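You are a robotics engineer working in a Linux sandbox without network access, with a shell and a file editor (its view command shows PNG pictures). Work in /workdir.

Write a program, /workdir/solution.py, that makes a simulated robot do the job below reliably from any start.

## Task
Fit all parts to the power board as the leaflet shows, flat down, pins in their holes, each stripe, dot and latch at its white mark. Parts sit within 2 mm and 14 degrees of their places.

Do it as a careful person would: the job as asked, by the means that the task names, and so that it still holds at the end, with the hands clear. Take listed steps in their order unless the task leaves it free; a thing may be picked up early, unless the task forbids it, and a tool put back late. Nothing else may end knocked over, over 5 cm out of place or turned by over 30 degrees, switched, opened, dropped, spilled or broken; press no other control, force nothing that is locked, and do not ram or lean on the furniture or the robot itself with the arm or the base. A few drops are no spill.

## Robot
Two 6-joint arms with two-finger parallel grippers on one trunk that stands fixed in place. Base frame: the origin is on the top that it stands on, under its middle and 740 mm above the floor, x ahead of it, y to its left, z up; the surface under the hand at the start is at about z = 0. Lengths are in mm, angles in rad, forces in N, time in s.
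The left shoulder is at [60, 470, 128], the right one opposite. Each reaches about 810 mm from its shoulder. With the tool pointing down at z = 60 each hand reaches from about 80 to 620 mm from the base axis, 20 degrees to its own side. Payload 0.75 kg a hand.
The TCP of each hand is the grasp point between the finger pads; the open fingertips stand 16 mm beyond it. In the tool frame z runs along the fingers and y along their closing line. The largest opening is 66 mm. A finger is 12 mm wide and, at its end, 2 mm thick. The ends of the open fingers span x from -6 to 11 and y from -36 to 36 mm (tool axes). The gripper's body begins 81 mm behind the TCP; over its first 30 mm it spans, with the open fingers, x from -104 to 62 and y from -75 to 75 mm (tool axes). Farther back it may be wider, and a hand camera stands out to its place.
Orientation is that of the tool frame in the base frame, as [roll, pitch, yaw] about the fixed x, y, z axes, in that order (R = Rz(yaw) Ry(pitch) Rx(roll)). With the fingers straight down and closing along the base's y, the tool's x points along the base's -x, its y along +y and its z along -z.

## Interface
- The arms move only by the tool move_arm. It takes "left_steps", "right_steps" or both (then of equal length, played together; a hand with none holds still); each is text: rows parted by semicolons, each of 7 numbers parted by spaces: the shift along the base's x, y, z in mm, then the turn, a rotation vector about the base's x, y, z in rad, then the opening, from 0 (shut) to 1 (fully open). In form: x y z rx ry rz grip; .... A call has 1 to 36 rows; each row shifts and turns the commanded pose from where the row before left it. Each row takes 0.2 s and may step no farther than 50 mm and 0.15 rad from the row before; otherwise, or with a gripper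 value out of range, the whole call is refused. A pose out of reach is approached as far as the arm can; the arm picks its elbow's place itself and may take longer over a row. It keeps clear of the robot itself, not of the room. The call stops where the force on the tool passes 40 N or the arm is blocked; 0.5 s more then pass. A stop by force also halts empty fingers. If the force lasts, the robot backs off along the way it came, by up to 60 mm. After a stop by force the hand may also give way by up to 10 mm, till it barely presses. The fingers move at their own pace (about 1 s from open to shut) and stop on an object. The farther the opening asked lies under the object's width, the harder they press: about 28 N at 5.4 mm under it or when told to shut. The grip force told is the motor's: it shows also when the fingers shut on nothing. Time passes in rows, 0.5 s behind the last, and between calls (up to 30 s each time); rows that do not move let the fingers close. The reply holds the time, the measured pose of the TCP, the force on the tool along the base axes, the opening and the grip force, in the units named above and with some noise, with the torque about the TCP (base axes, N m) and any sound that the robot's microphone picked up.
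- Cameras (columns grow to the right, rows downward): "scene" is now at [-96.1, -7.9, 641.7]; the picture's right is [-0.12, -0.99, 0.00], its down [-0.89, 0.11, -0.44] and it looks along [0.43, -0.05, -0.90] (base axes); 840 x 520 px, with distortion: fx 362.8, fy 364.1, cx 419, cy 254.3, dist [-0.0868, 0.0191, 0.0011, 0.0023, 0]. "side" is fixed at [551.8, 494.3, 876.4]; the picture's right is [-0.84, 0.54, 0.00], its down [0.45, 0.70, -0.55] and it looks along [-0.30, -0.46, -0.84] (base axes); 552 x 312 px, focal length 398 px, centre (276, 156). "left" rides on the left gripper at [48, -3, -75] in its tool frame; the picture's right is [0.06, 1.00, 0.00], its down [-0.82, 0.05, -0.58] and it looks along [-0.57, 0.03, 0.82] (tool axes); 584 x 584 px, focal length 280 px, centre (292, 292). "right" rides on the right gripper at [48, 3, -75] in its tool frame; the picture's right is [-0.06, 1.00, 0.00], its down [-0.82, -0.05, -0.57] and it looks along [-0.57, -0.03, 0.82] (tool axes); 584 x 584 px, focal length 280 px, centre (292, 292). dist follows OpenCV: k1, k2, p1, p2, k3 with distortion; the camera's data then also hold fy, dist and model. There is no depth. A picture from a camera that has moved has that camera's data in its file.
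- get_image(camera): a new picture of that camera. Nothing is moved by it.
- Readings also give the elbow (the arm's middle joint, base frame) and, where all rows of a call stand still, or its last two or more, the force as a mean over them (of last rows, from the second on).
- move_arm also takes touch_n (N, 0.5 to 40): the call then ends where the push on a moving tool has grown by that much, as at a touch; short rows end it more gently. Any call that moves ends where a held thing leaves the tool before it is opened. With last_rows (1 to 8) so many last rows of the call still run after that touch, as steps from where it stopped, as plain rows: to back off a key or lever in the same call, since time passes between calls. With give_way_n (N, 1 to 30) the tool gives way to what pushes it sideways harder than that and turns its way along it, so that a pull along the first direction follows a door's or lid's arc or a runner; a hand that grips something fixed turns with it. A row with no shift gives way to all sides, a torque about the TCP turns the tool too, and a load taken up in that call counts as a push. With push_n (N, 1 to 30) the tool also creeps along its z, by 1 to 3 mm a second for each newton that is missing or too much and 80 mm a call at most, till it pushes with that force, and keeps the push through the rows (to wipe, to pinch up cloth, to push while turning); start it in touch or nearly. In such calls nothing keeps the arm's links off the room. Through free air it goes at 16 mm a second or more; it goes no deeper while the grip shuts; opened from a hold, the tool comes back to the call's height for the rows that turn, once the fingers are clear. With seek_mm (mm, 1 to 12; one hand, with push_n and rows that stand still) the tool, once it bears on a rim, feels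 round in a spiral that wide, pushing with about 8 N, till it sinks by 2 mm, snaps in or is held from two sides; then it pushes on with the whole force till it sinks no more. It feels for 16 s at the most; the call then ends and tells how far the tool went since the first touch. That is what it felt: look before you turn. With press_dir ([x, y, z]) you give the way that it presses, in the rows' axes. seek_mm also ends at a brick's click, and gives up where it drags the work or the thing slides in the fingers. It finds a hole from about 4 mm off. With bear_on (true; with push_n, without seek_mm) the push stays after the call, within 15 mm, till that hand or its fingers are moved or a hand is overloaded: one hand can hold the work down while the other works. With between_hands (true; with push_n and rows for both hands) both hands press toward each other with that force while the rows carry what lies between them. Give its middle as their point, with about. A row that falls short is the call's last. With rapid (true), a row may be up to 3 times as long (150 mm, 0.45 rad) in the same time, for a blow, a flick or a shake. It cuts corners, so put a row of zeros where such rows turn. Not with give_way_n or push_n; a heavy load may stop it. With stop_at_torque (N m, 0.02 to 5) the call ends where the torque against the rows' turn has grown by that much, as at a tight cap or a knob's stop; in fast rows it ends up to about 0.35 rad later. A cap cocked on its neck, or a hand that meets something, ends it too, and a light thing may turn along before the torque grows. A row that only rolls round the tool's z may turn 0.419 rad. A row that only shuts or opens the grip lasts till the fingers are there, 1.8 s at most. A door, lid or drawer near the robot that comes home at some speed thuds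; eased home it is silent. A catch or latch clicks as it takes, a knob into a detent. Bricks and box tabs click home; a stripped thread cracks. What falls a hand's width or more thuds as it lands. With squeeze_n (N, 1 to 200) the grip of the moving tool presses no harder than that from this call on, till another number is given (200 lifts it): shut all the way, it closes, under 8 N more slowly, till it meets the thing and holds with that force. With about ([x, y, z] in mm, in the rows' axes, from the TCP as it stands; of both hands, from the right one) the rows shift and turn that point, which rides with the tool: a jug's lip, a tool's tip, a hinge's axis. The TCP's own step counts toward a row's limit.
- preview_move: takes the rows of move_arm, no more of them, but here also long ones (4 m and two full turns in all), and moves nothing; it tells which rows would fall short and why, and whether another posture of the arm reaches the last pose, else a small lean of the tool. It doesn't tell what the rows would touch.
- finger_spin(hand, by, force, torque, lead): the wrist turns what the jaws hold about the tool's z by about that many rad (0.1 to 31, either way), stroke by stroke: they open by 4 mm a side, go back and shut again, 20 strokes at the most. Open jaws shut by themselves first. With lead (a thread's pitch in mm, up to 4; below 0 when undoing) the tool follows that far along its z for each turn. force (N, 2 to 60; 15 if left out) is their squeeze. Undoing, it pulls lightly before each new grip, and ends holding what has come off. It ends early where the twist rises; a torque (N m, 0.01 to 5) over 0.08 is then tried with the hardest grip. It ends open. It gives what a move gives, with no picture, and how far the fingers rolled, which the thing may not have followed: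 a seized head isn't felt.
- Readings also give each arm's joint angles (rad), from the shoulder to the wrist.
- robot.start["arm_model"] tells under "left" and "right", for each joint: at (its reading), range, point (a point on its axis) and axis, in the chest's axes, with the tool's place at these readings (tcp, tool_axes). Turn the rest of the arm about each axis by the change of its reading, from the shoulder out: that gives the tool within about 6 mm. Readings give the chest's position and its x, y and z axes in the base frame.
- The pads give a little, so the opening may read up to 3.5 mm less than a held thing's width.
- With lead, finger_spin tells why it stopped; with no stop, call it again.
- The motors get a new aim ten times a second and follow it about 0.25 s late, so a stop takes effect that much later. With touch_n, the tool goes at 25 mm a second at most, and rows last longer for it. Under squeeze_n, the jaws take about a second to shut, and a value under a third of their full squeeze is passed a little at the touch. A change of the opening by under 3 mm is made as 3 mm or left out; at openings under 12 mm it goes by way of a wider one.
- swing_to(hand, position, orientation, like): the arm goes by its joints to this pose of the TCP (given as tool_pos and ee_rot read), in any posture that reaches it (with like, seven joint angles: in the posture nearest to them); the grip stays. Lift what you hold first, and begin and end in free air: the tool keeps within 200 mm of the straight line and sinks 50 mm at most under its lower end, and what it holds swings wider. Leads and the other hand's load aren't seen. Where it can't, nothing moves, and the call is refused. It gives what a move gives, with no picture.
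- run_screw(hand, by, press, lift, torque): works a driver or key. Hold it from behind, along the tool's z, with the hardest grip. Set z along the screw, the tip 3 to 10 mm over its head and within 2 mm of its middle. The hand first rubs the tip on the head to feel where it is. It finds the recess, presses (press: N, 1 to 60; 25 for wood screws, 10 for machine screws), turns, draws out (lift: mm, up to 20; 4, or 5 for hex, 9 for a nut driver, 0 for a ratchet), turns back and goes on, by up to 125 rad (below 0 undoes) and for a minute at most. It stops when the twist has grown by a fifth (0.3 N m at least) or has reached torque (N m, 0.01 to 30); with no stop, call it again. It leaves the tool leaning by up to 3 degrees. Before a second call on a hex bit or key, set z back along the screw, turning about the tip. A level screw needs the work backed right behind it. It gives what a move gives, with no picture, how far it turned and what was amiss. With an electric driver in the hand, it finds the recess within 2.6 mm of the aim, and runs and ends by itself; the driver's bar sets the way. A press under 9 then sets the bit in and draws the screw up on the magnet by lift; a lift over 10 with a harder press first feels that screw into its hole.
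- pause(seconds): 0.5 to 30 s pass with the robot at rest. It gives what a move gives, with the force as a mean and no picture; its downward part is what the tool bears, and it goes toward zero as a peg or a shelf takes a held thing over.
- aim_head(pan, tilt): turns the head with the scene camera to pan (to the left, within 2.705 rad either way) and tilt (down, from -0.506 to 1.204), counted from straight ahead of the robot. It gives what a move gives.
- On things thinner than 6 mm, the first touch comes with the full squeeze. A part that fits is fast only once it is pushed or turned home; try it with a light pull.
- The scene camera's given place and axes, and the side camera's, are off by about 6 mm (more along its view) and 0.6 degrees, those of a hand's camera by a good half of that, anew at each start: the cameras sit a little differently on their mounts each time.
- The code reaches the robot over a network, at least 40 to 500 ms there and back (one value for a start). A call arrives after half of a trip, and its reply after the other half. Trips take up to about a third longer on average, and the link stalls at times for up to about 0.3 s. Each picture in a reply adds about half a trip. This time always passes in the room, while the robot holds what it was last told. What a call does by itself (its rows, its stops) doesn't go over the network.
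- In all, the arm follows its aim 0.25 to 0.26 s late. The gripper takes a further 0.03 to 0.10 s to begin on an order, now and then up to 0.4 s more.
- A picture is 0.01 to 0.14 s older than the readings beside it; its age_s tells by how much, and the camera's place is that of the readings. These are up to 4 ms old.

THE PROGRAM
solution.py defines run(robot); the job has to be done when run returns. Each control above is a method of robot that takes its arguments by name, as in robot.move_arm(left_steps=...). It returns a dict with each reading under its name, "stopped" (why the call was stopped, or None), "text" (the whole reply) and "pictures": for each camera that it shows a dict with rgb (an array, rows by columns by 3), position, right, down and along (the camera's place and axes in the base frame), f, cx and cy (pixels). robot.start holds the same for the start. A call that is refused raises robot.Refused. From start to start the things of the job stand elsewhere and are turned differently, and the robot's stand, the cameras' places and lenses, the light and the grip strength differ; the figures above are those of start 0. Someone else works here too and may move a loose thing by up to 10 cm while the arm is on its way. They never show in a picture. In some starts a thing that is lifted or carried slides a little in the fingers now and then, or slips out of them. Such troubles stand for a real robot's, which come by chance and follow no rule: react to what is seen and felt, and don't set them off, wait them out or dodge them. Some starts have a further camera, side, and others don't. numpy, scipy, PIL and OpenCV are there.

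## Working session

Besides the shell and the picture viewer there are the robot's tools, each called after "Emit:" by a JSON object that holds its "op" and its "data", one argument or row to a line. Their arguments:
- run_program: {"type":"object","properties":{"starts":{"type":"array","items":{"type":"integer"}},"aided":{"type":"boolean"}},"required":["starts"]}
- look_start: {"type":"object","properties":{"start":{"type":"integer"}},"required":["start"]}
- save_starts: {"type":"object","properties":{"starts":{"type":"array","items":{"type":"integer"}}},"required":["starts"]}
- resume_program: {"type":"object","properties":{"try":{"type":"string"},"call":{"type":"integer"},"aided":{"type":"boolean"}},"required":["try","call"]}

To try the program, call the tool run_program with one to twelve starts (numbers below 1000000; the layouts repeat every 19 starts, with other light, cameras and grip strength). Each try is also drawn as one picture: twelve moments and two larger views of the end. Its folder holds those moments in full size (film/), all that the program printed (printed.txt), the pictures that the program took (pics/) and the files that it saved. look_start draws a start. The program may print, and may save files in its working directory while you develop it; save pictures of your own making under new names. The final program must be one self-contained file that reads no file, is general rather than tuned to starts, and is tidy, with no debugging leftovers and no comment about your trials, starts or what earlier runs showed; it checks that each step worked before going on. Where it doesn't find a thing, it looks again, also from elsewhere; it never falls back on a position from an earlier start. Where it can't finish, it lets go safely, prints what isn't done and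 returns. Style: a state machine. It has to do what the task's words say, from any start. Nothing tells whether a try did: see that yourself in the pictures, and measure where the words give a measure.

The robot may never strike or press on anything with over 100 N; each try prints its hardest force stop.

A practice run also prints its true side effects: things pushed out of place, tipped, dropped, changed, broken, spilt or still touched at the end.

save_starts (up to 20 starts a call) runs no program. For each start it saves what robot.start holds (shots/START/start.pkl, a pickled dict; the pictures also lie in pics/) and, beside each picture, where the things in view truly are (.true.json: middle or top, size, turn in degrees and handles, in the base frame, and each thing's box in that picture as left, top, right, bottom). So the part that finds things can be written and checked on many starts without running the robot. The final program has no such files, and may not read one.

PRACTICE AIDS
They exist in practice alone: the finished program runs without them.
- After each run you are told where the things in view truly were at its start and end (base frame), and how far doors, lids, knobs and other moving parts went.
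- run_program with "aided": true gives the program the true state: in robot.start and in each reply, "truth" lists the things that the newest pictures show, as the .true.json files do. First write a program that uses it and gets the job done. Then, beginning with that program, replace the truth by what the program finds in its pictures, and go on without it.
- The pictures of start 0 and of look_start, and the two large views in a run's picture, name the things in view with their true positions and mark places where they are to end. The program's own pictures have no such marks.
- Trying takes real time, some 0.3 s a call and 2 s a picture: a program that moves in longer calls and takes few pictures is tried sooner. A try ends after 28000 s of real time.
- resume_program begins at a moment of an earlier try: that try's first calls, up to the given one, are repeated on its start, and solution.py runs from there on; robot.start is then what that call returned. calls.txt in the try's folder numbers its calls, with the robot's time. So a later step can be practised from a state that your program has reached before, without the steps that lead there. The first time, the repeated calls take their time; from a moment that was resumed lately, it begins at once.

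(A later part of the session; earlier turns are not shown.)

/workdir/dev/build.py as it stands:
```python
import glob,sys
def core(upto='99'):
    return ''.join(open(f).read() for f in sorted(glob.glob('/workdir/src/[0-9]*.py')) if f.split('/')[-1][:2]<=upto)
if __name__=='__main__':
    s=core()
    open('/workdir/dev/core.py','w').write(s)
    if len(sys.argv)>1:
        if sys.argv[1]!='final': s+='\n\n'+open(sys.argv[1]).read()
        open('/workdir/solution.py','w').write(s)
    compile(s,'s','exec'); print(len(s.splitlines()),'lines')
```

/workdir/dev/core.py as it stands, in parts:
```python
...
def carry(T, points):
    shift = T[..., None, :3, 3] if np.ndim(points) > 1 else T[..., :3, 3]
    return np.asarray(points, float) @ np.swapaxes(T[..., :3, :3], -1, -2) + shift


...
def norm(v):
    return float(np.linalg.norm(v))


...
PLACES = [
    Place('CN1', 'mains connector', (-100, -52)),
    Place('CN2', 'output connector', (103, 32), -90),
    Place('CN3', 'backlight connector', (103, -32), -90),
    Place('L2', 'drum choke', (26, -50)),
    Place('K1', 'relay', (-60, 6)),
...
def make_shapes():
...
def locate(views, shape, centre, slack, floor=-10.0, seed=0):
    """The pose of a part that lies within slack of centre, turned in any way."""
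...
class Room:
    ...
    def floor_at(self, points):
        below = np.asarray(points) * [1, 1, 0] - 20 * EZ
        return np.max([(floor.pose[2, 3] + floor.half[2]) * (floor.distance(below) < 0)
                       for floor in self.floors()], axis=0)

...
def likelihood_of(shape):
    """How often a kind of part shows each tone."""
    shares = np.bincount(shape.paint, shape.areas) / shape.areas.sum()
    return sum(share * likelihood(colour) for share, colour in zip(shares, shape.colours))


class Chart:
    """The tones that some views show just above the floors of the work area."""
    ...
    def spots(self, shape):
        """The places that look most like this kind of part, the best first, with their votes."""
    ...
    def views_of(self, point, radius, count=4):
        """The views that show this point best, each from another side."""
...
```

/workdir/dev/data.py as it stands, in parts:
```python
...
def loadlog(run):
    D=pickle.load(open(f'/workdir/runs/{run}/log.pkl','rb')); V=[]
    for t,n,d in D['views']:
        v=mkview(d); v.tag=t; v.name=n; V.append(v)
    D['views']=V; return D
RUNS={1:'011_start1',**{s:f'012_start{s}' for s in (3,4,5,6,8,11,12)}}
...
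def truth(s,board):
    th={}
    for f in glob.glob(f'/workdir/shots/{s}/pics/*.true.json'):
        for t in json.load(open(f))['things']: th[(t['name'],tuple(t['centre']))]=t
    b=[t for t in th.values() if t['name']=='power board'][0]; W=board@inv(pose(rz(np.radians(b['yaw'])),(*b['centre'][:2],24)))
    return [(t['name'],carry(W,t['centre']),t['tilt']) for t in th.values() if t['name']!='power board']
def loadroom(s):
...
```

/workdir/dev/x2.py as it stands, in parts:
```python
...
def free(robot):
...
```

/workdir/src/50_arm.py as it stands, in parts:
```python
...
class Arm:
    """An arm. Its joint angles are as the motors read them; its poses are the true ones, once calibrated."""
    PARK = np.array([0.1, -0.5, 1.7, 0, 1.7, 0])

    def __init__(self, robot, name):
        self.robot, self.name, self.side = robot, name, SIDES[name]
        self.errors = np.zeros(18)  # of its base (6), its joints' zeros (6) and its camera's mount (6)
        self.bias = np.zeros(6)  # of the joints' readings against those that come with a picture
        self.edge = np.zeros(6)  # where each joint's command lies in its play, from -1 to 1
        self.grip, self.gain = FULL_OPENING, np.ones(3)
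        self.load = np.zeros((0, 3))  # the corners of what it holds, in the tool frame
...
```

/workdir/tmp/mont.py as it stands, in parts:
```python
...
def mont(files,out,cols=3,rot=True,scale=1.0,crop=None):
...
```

Emit:
{"op": "run_program", "data": {
  "starts": [0,2,7,9,10,13,14,15,16,17,18]
}}

```text
start 0: the program crashed; ended at 83 s after 57 calls; force stops 0; side effects: none; picture: runs/013_start0/film.png
truly, at the start (base frame, mm): power board middle [310.0, 10.0, 19.0], turned -90.0 degrees; mains connector middle [134.0, 234.0, 5.0], turned -56.0 degrees; output connector middle [430.0, -327.0, 6.0], turned 178.0 degrees; backlight connector middle [94.0, -184.0, 5.0], turned -18.0 degrees; relay middle [70.0, 115.0, 10.0], turned -26.0 degrees; drum choke middle [164.0, -52.0, 14.0], turned -81.0 degrees; film capacitor middle [164.0, 124.0, 14.0], turned -134.0 degrees; film capacitor middle [314.0, 336.0, 9.0], turned -1.0 degrees; line choke middle [305.0, 245.0, 23.0], turned -90.0 degrees; small transformer middle [305.0, 191.0, 21.0], turned 90.0 degrees; large transformer middle [441.0, 122.0, 23.0], turned 29.0 degrees; small capacitor middle [173.0, -351.0, 7.0], turned 9.0 degrees; small capacitor middle [471.0, -191.0, 13.0], turned 84.0 degrees; small capacitor middle [447.0, -260.0, 15.0], turned 3.0 degrees; small capacitor middle [317.0, -327.0, 6.0], turned -163.0 degrees; heat sink middle [390.0, 301.0, 28.0], turned 0.0 degrees
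truly, at the end (base frame, mm): power board middle [310.0, 10.0, 19.0], turned -90.0 degrees; mains connector middle [134.0, 234.0, 5.0], turned -56.0 degrees; output connector middle [430.0, -327.0, 6.0], turned 178.0 degrees; backlight connector middle [94.0, -184.0, 5.0], turned -18.0 degrees; relay middle [70.0, 115.0, 10.0], turned -26.0 degrees; drum choke middle [164.0, -52.0, 14.0], turned -81.0 degrees; film capacitor middle [164.0, 124.0, 14.0], turned -134.0 degrees; film capacitor middle [314.0, 336.0, 9.0], turned -1.0 degrees; line choke middle [305.0, 245.0, 23.0], turned -90.0 degrees; small transformer middle [305.0, 191.0, 21.0], turned 90.0 degrees; large transformer middle [441.0, 122.0, 23.0], turned 29.0 degrees; small capacitor middle [173.0, -351.0, 7.0], turned 9.0 degrees; small capacitor middle [471.0, -191.0, 13.0], turned 84.0 degrees; small capacitor middle [447.0, -260.0, 15.0], turned 3.0 degrees; small capacitor middle [317.0, -327.0, 6.0], turned -163.0 degrees; heat sink middle [390.0, 301.0, 28.0], turned 0.0 degrees
Traceback (most recent call last):
  File "solution.py", line 1436, in run
    a.travel(room.blocks(),a.PARK)
    ~~~~~~~~^^^^^^^^^^^^^^^^^^^^^^
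  File "solution.py", line 1247, in travel
    raise Setback('no free way')
<run_path>.Setback: no free way

start 2: the program ran to its end; ended at 98 s after 62 calls; force stops 0; side effects: none; picture: runs/013_start2/film.png
truly, at the start (base frame, mm): power board middle [360.0, 10.0, 19.0], turned -90.0 degrees; mains connector middle [204.0, 296.0, 8.0], turned -104.0 degrees; output connector middle [318.0, -269.0, 19.0], turned -11.0 degrees; backlight connector middle [188.0, -274.0, 5.0], turned -131.0 degrees; relay middle [270.0, 191.0, 20.0], turned 0.0 degrees; drum choke middle [218.0, 148.0, 14.0], turned 170.0 degrees; film capacitor middle [240.0, 16.0, 14.0], turned 80.0 degrees; film capacitor middle [355.0, 299.0, 22.0], turned 0.0 degrees; line choke middle [355.0, 245.0, 23.0], turned -90.0 degrees; small transformer middle [388.0, 197.0, 21.0], turned -90.0 degrees; large transformer middle [488.0, 194.0, 24.0], turned 108.0 degrees; small capacitor middle [209.0, -346.0, 7.0], turned -77.0 degrees; small capacitor middle [321.0, -178.0, 23.0], turned 0.0 degrees; small capacitor middle [355.0, -225.0, 22.0], turned 0.0 degrees; small capacitor middle [506.0, -316.0, 13.0], turned -175.0 degrees; heat sink middle [466.0, 361.0, 9.0], turned -24.0 degrees
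truly, at the end (base frame, mm): power board middle [360.0, 10.0, 19.0], turned -90.0 degrees; mains connector middle [204.0, 296.0, 8.0], turned -104.0 degrees; output connector middle [318.0, -269.0, 19.0], turned -11.0 degrees; backlight connector middle [188.0, -274.0, 5.0], turned -131.0 degrees; relay middle [270.0, 191.0, 20.0], turned 0.0 degrees; drum choke middle [218.0, 148.0, 14.0], turned 170.0 degrees; film capacitor middle [240.0, 16.0, 14.0], turned 80.0 degrees; film capacitor middle [355.0, 299.0, 22.0], turned 0.0 degrees; line choke middle [355.0, 245.0, 23.0], turned -90.0 degrees; small transformer middle [388.0, 197.0, 21.0], turned -90.0 degrees; large transformer middle [488.0, 194.0, 24.0], turned 108.0 degrees; small capacitor middle [209.0, -346.0, 7.0], turned -77.0 degrees; small capacitor middle [321.0, -178.0, 23.0], turned 0.0 degrees; small capacitor middle [355.0, -225.0, 22.0], turned 0.0 degrees; small capacitor middle [506.0, -316.0, 13.0], turned -175.0 degrees; heat sink middle [466.0, 361.0, 9.0], turned -24.0 degrees

start 7: the program ran to its end; ended at 93 s after 62 calls; force stops 0; side effects: none; picture: runs/013_start7/film.png
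truly, at the start (base frame, mm): power board middle [310.0, 10.0, 19.0], turned -90.0 degrees; mains connector middle [142.0, 327.0, 6.0], turned 107.0 degrees; output connector middle [429.0, -329.0, 6.0], turned -5.0 degrees; backlight connector middle [203.0, -342.0, 5.0], turned 47.0 degrees; relay middle [169.0, 73.0, 18.0], turned -14.0 degrees; drum choke middle [126.0, 14.0, 7.0], turned -141.0 degrees; film capacitor middle [156.0, -61.0, 12.0], turned -9.0 degrees; film capacitor middle [460.0, 281.0, 14.0], turned -84.0 degrees; line choke middle [305.0, 245.0, 23.0], turned -90.0 degrees; small transformer middle [366.0, 172.0, 21.0], turned -1.0 degrees; large transformer middle [432.0, 194.0, 25.0], turned 160.0 degrees; small capacitor middle [133.0, -244.0, 7.0], turned 29.0 degrees; small capacitor middle [420.0, 130.0, 15.0], turned -30.0 degrees; small capacitor middle [393.0, -321.0, 7.0], turned 83.0 degrees; small capacitor middle [468.0, -237.0, 6.0], turned 16.0 degrees; heat sink middle [390.0, 301.0, 28.0], turned 0.0 degrees
truly, at the end (base frame, mm): power board middle [310.0, 10.0, 19.0], turned -90.0 degrees; mains connector middle [142.0, 327.0, 6.0], turned 107.0 degrees; output connector middle [429.0, -329.0, 6.0], turned -5.0 degrees; backlight connector middle [203.0, -342.0, 5.0], turned 47.0 degrees; relay middle [169.0, 73.0, 18.0], turned -14.0 degrees; drum choke middle [126.0, 14.0, 7.0], turned -141.0 degrees; film capacitor middle [156.0, -61.0, 12.0], turned -9.0 degrees; film capacitor middle [460.0, 281.0, 14.0], turned -84.0 degrees; line choke middle [305.0, 245.0, 23.0], turned -90.0 degrees; small transformer middle [366.0, 172.0, 21.0], turned -1.0 degrees; large transformer middle [432.0, 194.0, 25.0], turned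 160.0 degrees; small capacitor middle [133.0, -244.0, 7.0], turned 29.0 degrees; small capacitor middle [420.0, 130.0, 15.0], turned -30.0 degrees; small capacitor middle [393.0, -321.0, 7.0], turned 83.0 degrees; small capacitor middle [468.0, -237.0, 6.0], turned 16.0 degrees; heat sink middle [390.0, 301.0, 28.0], turned 0.0 degrees

start 9: the program crashed; ended at 76 s after 57 calls; force stops 0; side effects: none; picture: runs/013_start9/film.png
truly, at the start (base frame, mm): power board middle [310.0, 10.0, 19.0], turned -90.0 degrees; mains connector middle [202.0, 356.0, 9.0], turned 0.0 degrees; output connector middle [471.0, -290.0, 9.0], turned -73.0 degrees; backlight connector middle [125.0, -336.0, 5.0], turned 50.0 degrees; relay middle [98.0, 258.0, 10.0], turned -8.0 degrees; drum choke middle [82.0, -107.0, 7.0], turned 25.0 degrees; film capacitor middle [165.0, 16.0, 14.0], turned -17.0 degrees; film capacitor middle [305.0, 299.0, 22.0], turned 0.0 degrees; line choke middle [305.0, 245.0, 23.0], turned -90.0 degrees; small transformer middle [305.0, 191.0, 21.0], turned 90.0 degrees; large transformer middle [437.0, 181.0, 25.0], turned -47.0 degrees; small capacitor middle [228.0, -327.0, 6.0], turned -1.0 degrees; small capacitor middle [421.0, -76.0, 14.0], turned -139.0 degrees; small capacitor middle [305.0, -225.0, 22.0], turned 0.0 degrees; small capacitor middle [268.0, -315.0, 12.0], turned 169.0 degrees; heat sink middle [390.0, 302.0, 28.0], turned 0.0 degrees
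truly, at the end (base frame, mm): power board middle [310.0, 10.0, 19.0], turned -90.0 degrees; mains connector middle [202.0, 356.0, 9.0], turned 0.0 degrees; output connector middle [471.0, -290.0, 9.0], turned -73.0 degrees; backlight connector middle [125.0, -336.0, 5.0], turned 50.0 degrees; relay middle [98.0, 258.0, 10.0], turned -8.0 degrees; drum choke middle [82.0, -107.0, 7.0], turned 25.0 degrees; film capacitor middle [165.0, 16.0, 14.0], turned -17.0 degrees; film capacitor middle [305.0, 299.0, 22.0], turned 0.0 degrees; line choke middle [305.0, 245.0, 23.0], turned -90.0 degrees; small transformer middle [305.0, 191.0, 21.0], turned 90.0 degrees; large transformer middle [437.0, 181.0, 25.0], turned -47.0 degrees; small capacitor middle [228.0, -327.0, 6.0], turned -1.0 degrees; small capacitor middle [421.0, -76.0, 14.0], turned -139.0 degrees; small capacitor middle [305.0, -225.0, 22.0], turned 0.0 degrees; small capacitor middle [268.0, -315.0, 12.0], turned 169.0 degrees; heat sink middle [390.0, 302.0, 28.0], turned 0.0 degrees
Traceback (most recent call last):
  File "solution.py", line 1436, in run
    a.travel(room.blocks(),a.PARK)
    ~~~~~~~~^^^^^^^^^^^^^^^^^^^^^^
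  File "solution.py", line 1247, in travel
    raise Setback('no free way')
<run_path>.Setback: no free way

start 10: the program crashed; ended at 102 s after 57 calls; force stops 0; side effects: none; picture: runs/013_start10/film.png
truly, at the start (base frame, mm): power board middle [310.0, 10.0, 19.0], turned -90.0 degrees; mains connector middle [130.0, 87.0, 6.0], turned 80.0 degrees; output connector middle [447.0, -238.0, 13.0], turned -172.0 degrees; backlight connector middle [172.0, -242.0, 14.0], turned -82.0 degrees; relay middle [143.0, 239.0, 10.0], turned 8.0 degrees; drum choke middle [207.0, -38.0, 14.0], turned -117.0 degrees; film capacitor middle [108.0, -12.0, 6.0], turned 30.0 degrees; film capacitor middle [450.0, 291.0, 14.0], turned -146.0 degrees; line choke middle [305.0, 245.0, 23.0], turned -90.0 degrees; small transformer middle [427.0, 68.0, 19.0], turned -88.0 degrees; large transformer middle [390.0, 191.0, 25.0], turned -90.0 degrees; small capacitor middle [253.0, -387.0, 7.0], turned -141.0 degrees; small capacitor middle [443.0, -67.0, 14.0], turned -52.0 degrees; small capacitor middle [342.0, -269.0, 23.0], turned -180.0 degrees; small capacitor middle [381.0, -270.0, 23.0], turned -143.0 degrees; heat sink middle [404.0, 358.0, 9.0], turned -159.0 degrees
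truly, at the end (base frame, mm): power board middle [310.0, 10.0, 19.0], turned -90.0 degrees; mains connector middle [130.0, 87.0, 6.0], turned 80.0 degrees; output connector middle [447.0, -238.0, 13.0], turned -172.0 degrees; backlight connector middle [172.0, -242.0, 14.0], turned -82.0 degrees; relay middle [143.0, 239.0, 10.0], turned 8.0 degrees; drum choke middle [207.0, -38.0, 14.0], turned -117.0 degrees; film capacitor middle [108.0, -12.0, 6.0], turned 30.0 degrees; film capacitor middle [450.0, 291.0, 14.0], turned -146.0 degrees; line choke middle [305.0, 245.0, 23.0], turned -90.0 degrees; small transformer middle [427.0, 68.0, 19.0], turned -88.0 degrees; large transformer middle [390.0, 191.0, 25.0], turned -90.0 degrees; small capacitor middle [253.0, -387.0, 7.0], turned -141.0 degrees; small capacitor middle [443.0, -67.0, 14.0], turned -52.0 degrees; small capacitor middle [342.0, -269.0, 23.0], turned -180.0 degrees; small capacitor middle [381.0, -270.0, 23.0], turned -143.0 degrees; heat sink middle [404.0, 358.0, 9.0], turned -159.0 degrees
Traceback (most recent call last):
  File "solution.py", line 1436, in run
    a.travel(room.blocks(),a.PARK)
    ~~~~~~~~^^^^^^^^^^^^^^^^^^^^^^
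  File "solution.py", line 1247, in travel
    raise Setback('no free way')
<run_path>.Setback: no free way

start 13: the program ran to its end; ended at 95 s after 62 calls; force stops 0; side effects: none; picture: runs/013_start13/film.png
truly, at the start (base frame, mm): power board middle [360.0, -40.0, 19.0], turned -90.0 degrees; mains connector middle [218.0, 197.0, 13.0], turned 149.0 degrees; output connector middle [486.0, -383.0, 6.0], turned 0.0 degrees; backlight connector middle [299.0, -404.0, 5.0], turned -6.0 degrees; relay middle [177.0, 80.0, 10.0], turned 43.0 degrees; drum choke middle [173.0, -188.0, 7.0], turned 5.0 degrees; film capacitor middle [203.0, 281.0, 11.0], turned -128.0 degrees; film capacitor middle [319.0, 300.0, 12.0], turned -166.0 degrees; line choke middle [355.0, 195.0, 23.0], turned -90.0 degrees; small transformer middle [483.0, 152.0, 20.0], turned -56.0 degrees; large transformer middle [491.0, 89.0, 23.0], turned 71.0 degrees; small capacitor middle [222.0, -418.0, 7.0], turned -43.0 degrees; small capacitor middle [401.0, -207.0, 23.0], turned 180.0 degrees; small capacitor middle [322.0, -275.0, 23.0], turned 31.0 degrees; small capacitor middle [499.0, -259.0, 14.0], turned 131.0 degrees; heat sink middle [438.0, 304.0, 9.0], turned 48.0 degrees
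truly, at the end (base frame, mm): power board middle [360.0, -40.0, 19.0], turned -90.0 degrees; mains connector middle [218.0, 197.0, 13.0], turned 149.0 degrees; output connector middle [486.0, -383.0, 6.0], turned 0.0 degrees; backlight connector middle [299.0, -404.0, 5.0], turned -6.0 degrees; relay middle [177.0, 80.0, 10.0], turned 43.0 degrees; drum choke middle [173.0, -188.0, 7.0], turned 5.0 degrees; film capacitor middle [203.0, 281.0, 11.0], turned -128.0 degrees; film capacitor middle [319.0, 300.0, 12.0], turned -166.0 degrees; line choke middle [355.0, 195.0, 23.0], turned -90.0 degrees; small transformer middle [483.0, 152.0, 20.0], turned -56.0 degrees; large transformer middle [491.0, 89.0, 23.0], turned 71.0 degrees; small capacitor middle [222.0, -418.0, 7.0], turned -43.0 degrees; small capacitor middle [401.0, -207.0, 23.0], turned 180.0 degrees; small capacitor middle [322.0, -275.0, 23.0], turned 31.0 degrees; small capacitor middle [499.0, -259.0, 14.0], turned 131.0 degrees; heat sink middle [438.0, 304.0, 9.0], turned 48.0 degrees

start 14: the program ran to its end; ended at 99 s after 62 calls; force stops 0; side effects: none; picture: runs/013_start14/film.png
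truly, at the start (base frame, mm): power board middle [360.0, -40.0, 19.0], turned -90.0 degrees; mains connector middle [200.0, 254.0, 8.0], turned 65.0 degrees; output connector middle [491.0, -369.0, 5.0], turned -179.0 degrees; backlight connector middle [273.0, -425.0, 5.0], turned -140.0 degrees; relay middle [223.0, -3.0, 18.0], turned 128.0 degrees; drum choke middle [230.0, -120.0, 14.0], turned -127.0 degrees; film capacitor middle [240.0, -56.0, 14.0], turned 12.0 degrees; film capacitor middle [473.0, 285.0, 13.0], turned -86.0 degrees; line choke middle [421.0, 195.0, 23.0], turned -46.0 degrees; small transformer middle [483.0, 42.0, 19.0], turned 46.0 degrees; large transformer middle [440.0, 141.0, 25.0], turned -90.0 degrees; small capacitor middle [188.0, -347.0, 6.0], turned 87.0 degrees; small capacitor middle [413.0, -226.0, 23.0], turned -151.0 degrees; small capacitor middle [369.0, -323.0, 23.0], turned 135.0 degrees; small capacitor middle [441.0, -383.0, 7.0], turned 22.0 degrees; heat sink middle [440.0, 252.0, 28.0], turned 0.0 degrees
truly, at the end (base frame, mm): power board middle [360.0, -40.0, 19.0], turned -90.0 degrees; mains connector middle [200.0, 254.0, 8.0], turned 65.0 degrees; output connector middle [491.0, -369.0, 5.0], turned -179.0 degrees; backlight connector middle [273.0, -425.0, 5.0], turned -140.0 degrees; relay middle [223.0, -3.0, 18.0], turned 128.0 degrees; drum choke middle [230.0, -120.0, 14.0], turned -127.0 degrees; film capacitor middle [240.0, -56.0, 14.0], turned 12.0 degrees; film capacitor middle [473.0, 285.0, 13.0], turned -86.0 degrees; line choke middle [421.0, 195.0, 23.0], turned -46.0 degrees; small transformer middle [483.0, 42.0, 19.0], turned 46.0 degrees; large transformer middle [440.0,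 141.0, 25.0], turned -90.0 degrees; small capacitor middle [188.0, -347.0, 6.0], turned 87.0 degrees; small capacitor middle [413.0, -226.0, 23.0], turned -151.0 degrees; small capacitor middle [369.0, -323.0, 23.0], turned 135.0 degrees; small capacitor middle [441.0, -383.0, 7.0], turned 22.0 degrees; heat sink middle [440.0, 252.0, 28.0], turned 0.0 degrees

start 15: the program ran to its end; ended at 80 s after 62 calls; force stops 0; side effects: none; picture: runs/013_start15/film.png
truly, at the start (base frame, mm): power board middle [310.0, 10.0, 19.0], turned -90.0 degrees; mains connector middle [115.0, 285.0, 5.0], turned 80.0 degrees; output connector middle [446.0, -217.0, 13.0], turned 136.0 degrees; backlight connector middle [230.0, -366.0, 5.0], turned 120.0 degrees; relay middle [82.0, 136.0, 10.0], turned -62.0 degrees; drum choke middle [173.0, -105.0, 14.0], turned -12.0 degrees; film capacitor middle [212.0, 344.0, 10.0], turned -115.0 degrees; film capacitor middle [428.0, 348.0, 12.0], turned 169.0 degrees; line choke middle [350.0, 359.0, 8.0], turned -170.0 degrees; small transformer middle [448.0, 52.0, 19.0], turned 7.0 degrees; large transformer middle [435.0, 134.0, 23.0], turned 139.0 degrees; small capacitor middle [152.0, -309.0, 6.0], turned -150.0 degrees; small capacitor middle [473.0, 97.0, 6.0], turned -13.0 degrees; small capacitor middle [369.0, -333.0, 7.0], turned 168.0 degrees; small capacitor middle [270.0, -283.0, 23.0], turned 0.0 degrees; heat sink middle [459.0, 256.0, 17.0], turned -152.0 degrees
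truly, at the end (base frame, mm): power board middle [310.0, 10.0, 19.0], turned -90.0 degrees; mains connector middle [115.0, 285.0, 5.0], turned 80.0 degrees; output connector middle [446.0, -217.0, 13.0], turned 136.0 degrees; backlight connector middle [230.0, -366.0, 5.0], turned 120.0 degrees; relay middle [82.0, 136.0, 10.0], turned -62.0 degrees; drum choke middle [173.0, -105.0, 14.0], turned -12.0 degrees; film capacitor middle [212.0, 344.0, 10.0], turned -115.0 degrees; film capacitor middle [428.0, 348.0, 12.0], turned 169.0 degrees; line choke middle [350.0, 359.0, 8.0], turned -170.0 degrees; small transformer middle [448.0, 52.0, 19.0], turned 7.0 degrees; large transformer middle [435.0, 134.0, 23.0], turned 139.0 degrees; small capacitor middle [152.0, -309.0, 6.0], turned -150.0 degrees; small capacitor middle [473.0, 97.0, 6.0], turned -13.0 degrees; small capacitor middle [369.0, -333.0, 7.0], turned 168.0 degrees; small capacitor middle [270.0, -283.0, 23.0], turned 0.0 degrees; heat sink middle [459.0, 256.0, 17.0], turned -152.0 degrees

start 16: the program ran to its end; ended at 81 s after 62 calls; force stops 0; side effects: none; picture: runs/013_start16/film.png
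truly, at the start (base frame, mm): power board middle [360.0, -40.0, 19.0], turned -90.0 degrees; mains connector middle [239.0, 139.0, 19.0], turned 177.0 degrees; output connector middle [490.0, -335.0, 13.0], turned 77.0 degrees; backlight connector middle [303.0, -400.0, 5.0], turned -27.0 degrees; relay middle [151.0, 76.0, 10.0], turned 161.0 degrees; drum choke middle [198.0, 41.0, 6.0], turned 173.0 degrees; film capacitor middle [243.0, -94.0, 14.0], turned 150.0 degrees; film capacitor middle [355.0, 249.0, 22.0], turned 0.0 degrees; line choke middle [362.0, 305.0, 8.0], turned 9.0 degrees; small transformer middle [478.0, -32.0, 19.0], turned -128.0 degrees; large transformer middle [479.0, -94.0, 23.0], turned 87.0 degrees; small capacitor middle [180.0, -265.0, 7.0], turned 7.0 degrees; small capacitor middle [355.0, -221.0, 22.0], turned -90.0 degrees; small capacitor middle [436.0, -376.0, 7.0], turned 92.0 degrees; small capacitor middle [519.0, -277.0, 8.0], turned -90.0 degrees; heat sink middle [440.0, 251.0, 28.0], turned 0.0 degrees
truly, at the end (base frame, mm): power board middle [360.0, -40.0, 19.0], turned -90.0 degrees; mains connector middle [239.0, 139.0, 19.0], turned 177.0 degrees; output connector middle [490.0, -335.0, 13.0], turned 77.0 degrees; backlight connector middle [303.0, -400.0, 5.0], turned -27.0 degrees; relay middle [151.0, 76.0, 10.0], turned 161.0 degrees; drum choke middle [198.0, 41.0, 6.0], turned 173.0 degrees; film capacitor middle [243.0, -94.0, 14.0], turned 150.0 degrees; film capacitor middle [355.0, 249.0, 22.0], turned 0.0 degrees; line choke middle [362.0, 305.0, 8.0], turned 9.0 degrees; small transformer middle [478.0, -32.0, 19.0], turned -128.0 degrees; large transformer middle [479.0, -94.0, 23.0],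 turned 87.0 degrees; small capacitor middle [180.0, -265.0, 7.0], turned 7.0 degrees; small capacitor middle [355.0, -221.0, 22.0], turned -90.0 degrees; small capacitor middle [436.0, -376.0, 7.0], turned 92.0 degrees; small capacitor middle [519.0, -277.0, 8.0], turned -90.0 degrees; heat sink middle [440.0, 251.0, 28.0], turned 0.0 degrees

start 17: the program ran to its end; ended at 81 s after 62 calls; force stops 0; side effects: none; picture: runs/013_start17/film.png
truly, at the start (base frame, mm): power board middle [265.0, 16.0, 19.0], turned -22.0 degrees; mains connector middle [236.0, 186.0, 19.0], turned -180.0 degrees; output connector middle [334.0, -316.0, 7.0], turned 174.0 degrees; backlight connector middle [175.0, -341.0, 5.0], turned 15.0 degrees; relay middle [117.0, 216.0, 10.0], turned 107.0 degrees; drum choke middle [220.0, -171.0, 20.0], turned -90.0 degrees; film capacitor middle [176.0, 286.0, 14.0], turned -77.0 degrees; film capacitor middle [305.0, 299.0, 22.0], turned 0.0 degrees; line choke middle [305.0, 245.0, 23.0], turned -90.0 degrees; small transformer middle [470.0, 73.0, 10.0], turned 0.0 degrees; large transformer middle [390.0, 191.0, 25.0], turned -90.0 degrees; small capacitor middle [168.0, -270.0, 14.0], turned 30.0 degrees; small capacitor middle [305.0, -171.0, 22.0], turned -90.0 degrees; small capacitor middle [388.0, -224.0, 23.0], turned 0.0 degrees; small capacitor middle [255.0, -270.0, 23.0], turned -37.0 degrees; heat sink middle [456.0, 306.0, 17.0], turned -92.0 degrees
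truly, at the end (base frame, mm): power board middle [265.0, 16.0, 19.0], turned -22.0 degrees; mains connector middle [236.0, 186.0, 19.0], turned -180.0 degrees; output connector middle [334.0, -316.0, 7.0], turned 174.0 degrees; backlight connector middle [175.0, -341.0, 5.0], turned 15.0 degrees; relay middle [117.0, 216.0, 10.0], turned 107.0 degrees; drum choke middle [220.0, -171.0, 20.0], turned -90.0 degrees; film capacitor middle [176.0, 286.0, 14.0], turned -77.0 degrees; film capacitor middle [305.0, 299.0, 22.0], turned 0.0 degrees; line choke middle [305.0, 245.0, 23.0], turned -90.0 degrees; small transformer middle [470.0, 73.0, 10.0], turned 0.0 degrees; large transformer middle [390.0, 191.0, 25.0], turned -90.0 degrees; small capacitor middle [168.0, -270.0, 14.0], turned 30.0 degrees; small capacitor middle [305.0, -171.0, 22.0], turned -90.0 degrees; small capacitor middle [388.0, -224.0, 23.0], turned 0.0 degrees; small capacitor middle [255.0, -270.0, 23.0], turned -37.0 degrees; heat sink middle [456.0, 306.0, 17.0], turned -92.0 degrees

start 18: the program ran to its end; ended at 94 s after 62 calls; force stops 0; side effects: none; picture: runs/013_start18/film.png
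truly, at the start (base frame, mm): power board middle [310.0, 10.0, 19.0], turned -90.0 degrees; mains connector middle [221.0, 299.0, 18.0], turned -90.0 degrees; output connector middle [453.0, -226.0, 13.0], turned -159.0 degrees; backlight connector middle [60.0, -253.0, 5.0], turned -67.0 degrees; relay middle [194.0, 150.0, 18.0], turned -89.0 degrees; drum choke middle [199.0, 40.0, 15.0], turned -45.0 degrees; film capacitor middle [98.0, 212.0, 6.0], turned -146.0 degrees; film capacitor middle [446.0, 255.0, 14.0], turned 5.0 degrees; line choke middle [305.0, 245.0, 23.0], turned -90.0 degrees; small transformer middle [471.0, 39.0, 13.0], turned 101.0 degrees; large transformer middle [446.0, 209.0, 23.0], turned -107.0 degrees; small capacitor middle [91.0, -216.0, 7.0], turned 20.0 degrees; small capacitor middle [474.0, -183.0, 7.0], turned 0.0 degrees; small capacitor middle [442.0, -292.0, 14.0], turned 91.0 degrees; small capacitor middle [278.0, -325.0, 6.0], turned 175.0 degrees; heat sink middle [463.0, 318.0, 16.0], turned -88.0 degrees
truly, at the end (base frame, mm): power board middle [310.0, 10.0, 19.0], turned -90.0 degrees; mains connector middle [221.0, 299.0, 18.0], turned -90.0 degrees; output connector middle [453.0, -226.0, 13.0], turned -159.0 degrees; backlight connector middle [60.0, -253.0, 5.0], turned -67.0 degrees; relay middle [194.0, 150.0, 18.0], turned -89.0 degrees; drum choke middle [199.0, 40.0, 15.0], turned -45.0 degrees; film capacitor middle [98.0, 212.0, 6.0], turned -146.0 degrees; film capacitor middle [446.0, 255.0, 14.0], turned 5.0 degrees; line choke middle [305.0, 245.0, 23.0], turned -90.0 degrees; small transformer middle [471.0, 39.0, 13.0], turned 101.0 degrees; large transformer middle [446.0, 209.0, 23.0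], turned -107.0 degrees; small capacitor middle [91.0, -216.0, 7.0], turned 20.0 degrees; small capacitor middle [474.0, -183.0, 7.0], turned 0.0 degrees; small capacitor middle [442.0, -292.0, 14.0], turned 91.0 degrees; small capacitor middle [278.0, -325.0, 6.0], turned 175.0 degrees; heat sink middle [463.0, 318.0, 16.0], turned -88.0 degrees
```

View /workdir/start0/pics/000_scene.png

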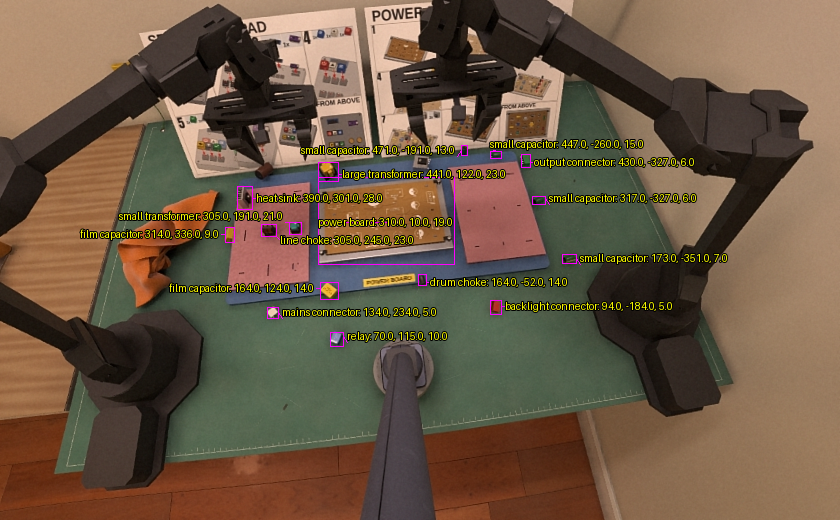

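```bash
cd /workdir/runs; for s in 0 9 10; do tail -n 3 013_start$s/out.txt; head -1 013_start$s/out.txt; done
```

```text
right survey [ 0.96 -0.19  2.   -0.19  1.81 -0.48] [ 205.35 -332.63  193.21] [ 207.65 -334.08  288.88] 76.9
right survey [ 1.19 -0.07  1.89  0.14  1.59  0.15] [ 137.72 -210.67  166.94] [ 129.68 -233.16  259.62] 79.0
right survey [1.09 0.06 1.76 0.51 1.27 1.19] [156.45 -95.34 170.67] [ 142.17 -104.58  264.86] 82.1
board 0.9126883745193481 [294.38  17.47  24.  ] -87.99999999999999 station [293.  18.   0.] 0.0 0.8766465187072754
right survey [ 0.91 -0.2   2.05 -0.2   1.8  -0.52] [ 208.53 -349.56  184.54] [ 212.93 -350.41  267.13] 70.3
right survey [ 1.12 -0.04  1.77  0.23  1.74  0.13] [ 145.27 -205.73  204.26] [ 146.6  -224.44  284.82] 72.3
right survey [ 1.22 -0.03  1.9   0.54  1.07  1.5 ] [111.54 -87.13 173.14] [105.54 -91.17 255.54] 75.8
board 0.896680474281311 [286.43  12.83  24.  ] -91.99999999999999 station [289.22  12.71   0.  ] -1.0 0.8673566281795502
right survey [ 0.77 -0.14  1.95 -0.21  1.77 -0.41] [ 245.03 -333.84  183.36] [ 241.66 -345.44  272.34] 94.2
right survey [ 1.15 -0.04  1.87  0.11  1.73  0.06] [ 134.54 -219.07  174.64] [ 138.76 -236.6   262.6 ] 97.0
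right survey [ 1.19 -0.07  1.89  0.37  1.11  1.61] [134.29 -92.12 184.69] [120.08 -97.3  273.2 ] 101.4
board 0.9255347847938538 [307.32   9.1   24.  ] -91.99999999999999 station [307.   8.   0.] 0.0 0.9155024886131287
```

```bash
cd /workdir/dev; export PYTHONPATH=.:$PYTHONPATH
sed -i 's/PARK = np.array(\[0.1, -0.5, 1.7, 0, 1.7, 0\])/PARK = np.array([0.1, -0.2, 1.55, 0, 1.7, 0])/' ../src/50_arm.py; python3 build.py
cat > ../tmp/s4.py <<'E'
from data import *
from collections import Counter
SH=make_shapes(); N=Counter(p.kind for p in PLACES); OUT={}
for s in sorted(RUNS)[int(sys.argv[1])::2]:
    room,V,arms=loadroom(s); T=truth(s,room.board); ch=Chart(room,V); OUT[s]=[]
    for kind,sh in SH.items():
        pts,votes=ch.spots(sh)
        for k,(p,v) in enumerate(list(zip(pts,votes))[:N[kind]+3]):
            views=ch.views_of(p,sh.radius)
            if len(views)<2: OUT[s].append((kind,k,p,v,None,len(views))); continue
            fl=float(room.floor_at(p)); c=np.r_[p[:2],fl+np.median(sh.size)/2]
            OUT[s].append((kind,k,p,v,locate(views,sh,c,8,fl),len(views)))
    pickle.dump(OUT[s],open(f'/workdir/tmp/cand{s}.pkl','wb'))
E
(time python3 ../tmp/s4.py 0 & time python3 ../tmp/s4.py 1; wait) 2>&1 | tail -8
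```

```text
1381 lines

real	7m2.394s
user	6m53.529s
sys	0m3.688s

real	7m10.063s
user	7m6.826s
sys	0m4.111s
```

```bash
cd /workdir/dev; export PYTHONPATH=.:$PYTHONPATH
cat > ../tmp/s5.py <<'E'
from data import *
from collections import Counter
SH=make_shapes(); N=Counter(p.kind for p in PLACES); R={k:[] for k in SH}; W={k:[] for k in SH}
for s in sorted(RUNS):
    D=loadlog(RUNS[s]); T=truth(s,D['board']); C=pickle.load(open(f'/workdir/tmp/cand{s}.pkl','rb'))
    for n,p,tilt in T:
        m=[(f.quality,k) for kind,k,q,v,f,nv in C if kind==n and f and norm((carry(f.pose,SH[n].middle)-p)[:2])<9]
        if not m: print('missed',s,n,p,tilt,[(kind,k,nv) for kind,k,q,v,f,nv in C if norm((q-p)[:2])<15])
        else: R[n].append(max(m)[0])
    for kind,k,q,v,f,nv in C:
        if not f: continue
        c=carry(f.pose,SH[kind].middle); hit=[n for n,p,_ in T if norm((c-p)[:2])<20]
        if kind not in hit: W[kind].append((round(float(f.quality),1),s,(hit+['-'])[0][:7]))
for k in SH:
    print(k,np.sort(R[k]).round(1)[[0,1,2,len(R[k])//2,-1]] if R[k] else '',sorted(W[k])[::-1][:(7 if k not in('heat sink','bulk capacitor') else 22)])
E
python3 ../tmp/s5.py
```

```text
missed 2 small capacitor [ 316.98 -177.21   23.  ] 0 []
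missed 2 small capacitor [ 351.12 -224.11   22.  ] 0 []
missed 2 small capacitor [ 502.37 -314.69   13.  ] 4 []
missed 3 small capacitor [ 352.96 -173.47   23.  ] 0 []
missed 3 small capacitor [ 360.21 -282.45   23.  ] 0 []
missed 4 small capacitor [ 353.9  -272.63   22.  ] 0 []
missed 5 film capacitor [356.3  249.48  22.  ] 0 []
missed 5 small capacitor [ 399.5  -322.51   23.  ] 0 []
missed 6 small capacitor [ 347.48 -218.7    22.  ] 0 []
missed 6 small capacitor [ 407.11 -333.38   23.  ] 0 []
missed 8 film capacitor [393.13 292.64  12.  ] 180 [('film capacitor', 2, 1), ('small capacitor', 5, 2)]
missed 8 heat sink [357.18 298.03   9.  ] 90 [('heat sink', 0, 1)]
missed 11 small capacitor [ 316.81 -332.62   23.  ] 0 []
missed 13 small capacitor [ 396.65 -207.3    23.  ] 0 []
missed 13 small capacitor [ 317.6  -275.25   23.  ] 0 []
missed 14 small capacitor [ 413.   -224.43   23.  ] 0 []
missed 14 small capacitor [ 369.04 -321.45   23.  ] 0 []
missed 14 small capacitor [ 441.07 -381.41    7.  ] 90 [('output connector', 2, 1), ('small capacitor', 1, 1)]
missed 14 heat sink [439.76 253.59  28.  ] 0 [('bulk capacitor', 2, 3)]
missed 15 small capacitor [ 267.16 -282.04   23.  ] 0 []
missed 16 film capacitor [355.36 245.12  22.  ] 0 []
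missed 16 small capacitor [ 351.25 -224.86   22.  ] 0 []
missed 17 drum choke [ 229.9  -169.45   20.  ] 0 []
missed 17 film capacitor [315.84 300.37  22.  ] 0 []
missed 17 small capacitor [ 314.9  -169.63   22.  ] 0 []
missed 17 small capacitor [ 397.79 -222.79   23.  ] 0 []
missed 17 small capacitor [ 264.7  -268.52   23.  ] 0 []
mains connector [2.4 2.9 3.2 3.8 4.3] [(3.2, 16, 'drum ch'), (3.1, 5, 'line ch'), (2.8, 16, '-'), (2.8, 13, '-'), (2.8, 4, 'drum ch'), (2.7, 2, 'heat si'), (2.6, 18, '-')]
output connector [2.1 2.9 2.9 3.7 4.6] [(3.0, 17, 'small c'), (2.8, 4, 'small c'), (2.4, 1, 'small c'), (2.3, 16, 'small c'), (2.3, 7, 'small c'), (2.2, 5, 'small c'), (2.1, 11, 'small c')]
backlight connector [3.7 4.1 4.2 4.4 4.6] [(2.7, 7, 'line ch'), (2.2, 18, 'line ch'), (2.2, 13, 'line ch'), (2.2, 11, 'line ch'), (2.2, 2, 'line ch'), (2.1, 4, 'line ch'), (2.0, 3, 'line ch')]
drum choke [1.5 2.5 2.6 3.3 4. ] [(3.3, 5, 'line ch'), (3.2, 17, '-'), (3.2, 12, 'small t'), (3.2, 12, 'heat si'), (3.2, 2, '-'), (3.2, 1, 'large t'), (3.1, 18, '-')]
relay [2.7 2.7 2.9 3.3 3.6] []
line choke [3.1 3.2 3.3 4.  4.7] [(3.2, 2, 'heat si'), (2.8, 14, '-'), (2.7, 12, 'heat si'), (2.6, 13, 'heat si'), (2.5, 3, 'heat si'), (2.3, 18, 'small t'), (2.2, 1, '-')]
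film capacitor [1.6 1.8 1.8 3.4 4. ] [(3.3, 3, 'large t'), (3.2, 8, 'large t'), (3.2, 1, 'large t'), (3.1, 15, 'large t'), (3.1, 13, 'large t'), (2.9, 17, 'large t'), (2.9, 2, 'large t')]
large transformer [3.1 3.1 3.1 3.3 3.6] [(1.7, 12, 'heat si'), (1.7, 8, 'film ca'), (1.6, 3, 'heat si'), (1.5, 14, 'film ca'), (1.4, 13, 'heat si'), (1.4, 2, 'heat si'), (1.3, 7, 'film ca')]
small transformer [3.3 3.6 3.7 3.9 4.2] [(3.0, 5, 'line ch'), (2.6, 13, 'heat si'), (2.6, 12, 'heat si'), (2.5, 3, 'heat si'), (2.4, 14, '-'), (2.3, 5, '-'), (2.1, 18, '-')]
small capacitor [2.  2.2 2.6 3.2 3.9] [(3.8, 17, 'output '), (3.8, 13, 'output '), (3.7, 14, 'output '), (3.6, 11, 'output '), (3.5, 6, 'output '), (3.5, 3, 'output '), (3.4, 8, 'output ')]
bulk capacitor  [(3.4, 18, '-'), (3.4, 5, '-'), (3.3, 17, '-'), (3.3, 14, '-'), (3.2, 13, '-'), (3.2, 12, '-'), (3.2, 11, '-'), (3.2, 2, '-'), (3.2, 1, '-'), (3.1, 3, '-'), (3.0, 7, '-'), (3.0, 6, '-'), (2.9, 15, '-'), (2.8, 16, '-'), (2.8, 8, '-'), (2.8, 4, '-'), (2.6, 4, 'heat si'), (2.3, 3, 'heat si'), (2.2, 12, 'heat si'), (2.1, 13, 'heat si'), (2.0, 1, 'heat si'), (1.7, 14, '-')]
heat sink [1.8 2.1 2.2 3.2 4.3] [(3.3, 8, '-'), (2.9, 17, '-'), (2.9, 15, '-'), (2.8, 12, '-'), (2.8, 7, '-'), (2.7, 3, '-'), (2.5, 14, '-'), (2.5, 6, '-'), (2.3, 16, '-'), (2.3, 5, '-'), (2.2, 11, '-'), (2.2, 4, '-'), (2.1, 17, '-'), (2.1, 1, '-'), (1.6, 5, 'line ch'), (1.5, 2, '-'), (1.4, 18, '-'), (1.2, 18, 'small t'), (1.1, 16, '-'), (1.1, 13, '-'), (1.1, 12, 'small t'), (0.9, 7, '-')]
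```

```bash
cd /workdir/dev; export PYTHONPATH=.:$PYTHONPATH
cat > ../tmp/s6.py <<'E'
from data import *
SH=make_shapes(); O={}
for s in sorted(RUNS):
    room,V,arms=loadroom(s); T=truth(s,room.board); ch=Chart(room,V); M={}
    for kind,shape in SH.items():
        votes, weights = np.zeros(ch.free.shape, np.float32), np.full(ch.free.shape, 0.1, np.float32)
        for bins, other, where, weight in ch.layers:
            votes[where] += weight * np.log((likelihood_of(shape)[bins] + 2e-6) / other[bins]).clip(-2, 4)
            weights[where] += weight
        M[kind]=votes/weights
    C=pickle.load(open(f'/workdir/tmp/cand{s}.pkl','rb'))
    for kind in ('bulk capacitor','heat sink'):
        c=[(f.quality,carry(f.pose,SH[kind].middle)) for k,_,q,v,f,nv in C if k==kind and f and all(norm((carry(f.pose,SH[kind].middle)-p)[:2])>20 for n,p,_ in T)]
        if c: T.append((kind,max(c,key=lambda a:a[0])[1],-1))
    O[s]=(M,T,ch.points,ch.free)
pickle.dump(O,open('/workdir/tmp/votes.pkl','wb'))
ims=[]
for s in (2,14):
    M,T,P_,F=O[s]
    for k in ('small capacitor','film capacitor','drum choke'):
        im=cv2.cvtColor(((M[k]+2)*45).clip(0,255).astype(np.uint8),cv2.COLOR_GRAY2BGR)
        for n,p,_ in T: cv2.circle(im,(int((p[0]+20)/2),int((p[1]+540)/2)),11,(0,0,255) if n==k else (0,160,0),1)
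        ims.append(np.ascontiguousarray(im.transpose(1,0,2)[::-1,::-1]))
mont(ims,'/workdir/tmp/a.png',3,False,1.0)
E
python3 ../tmp/s6.py
```

```text
(no output)
```

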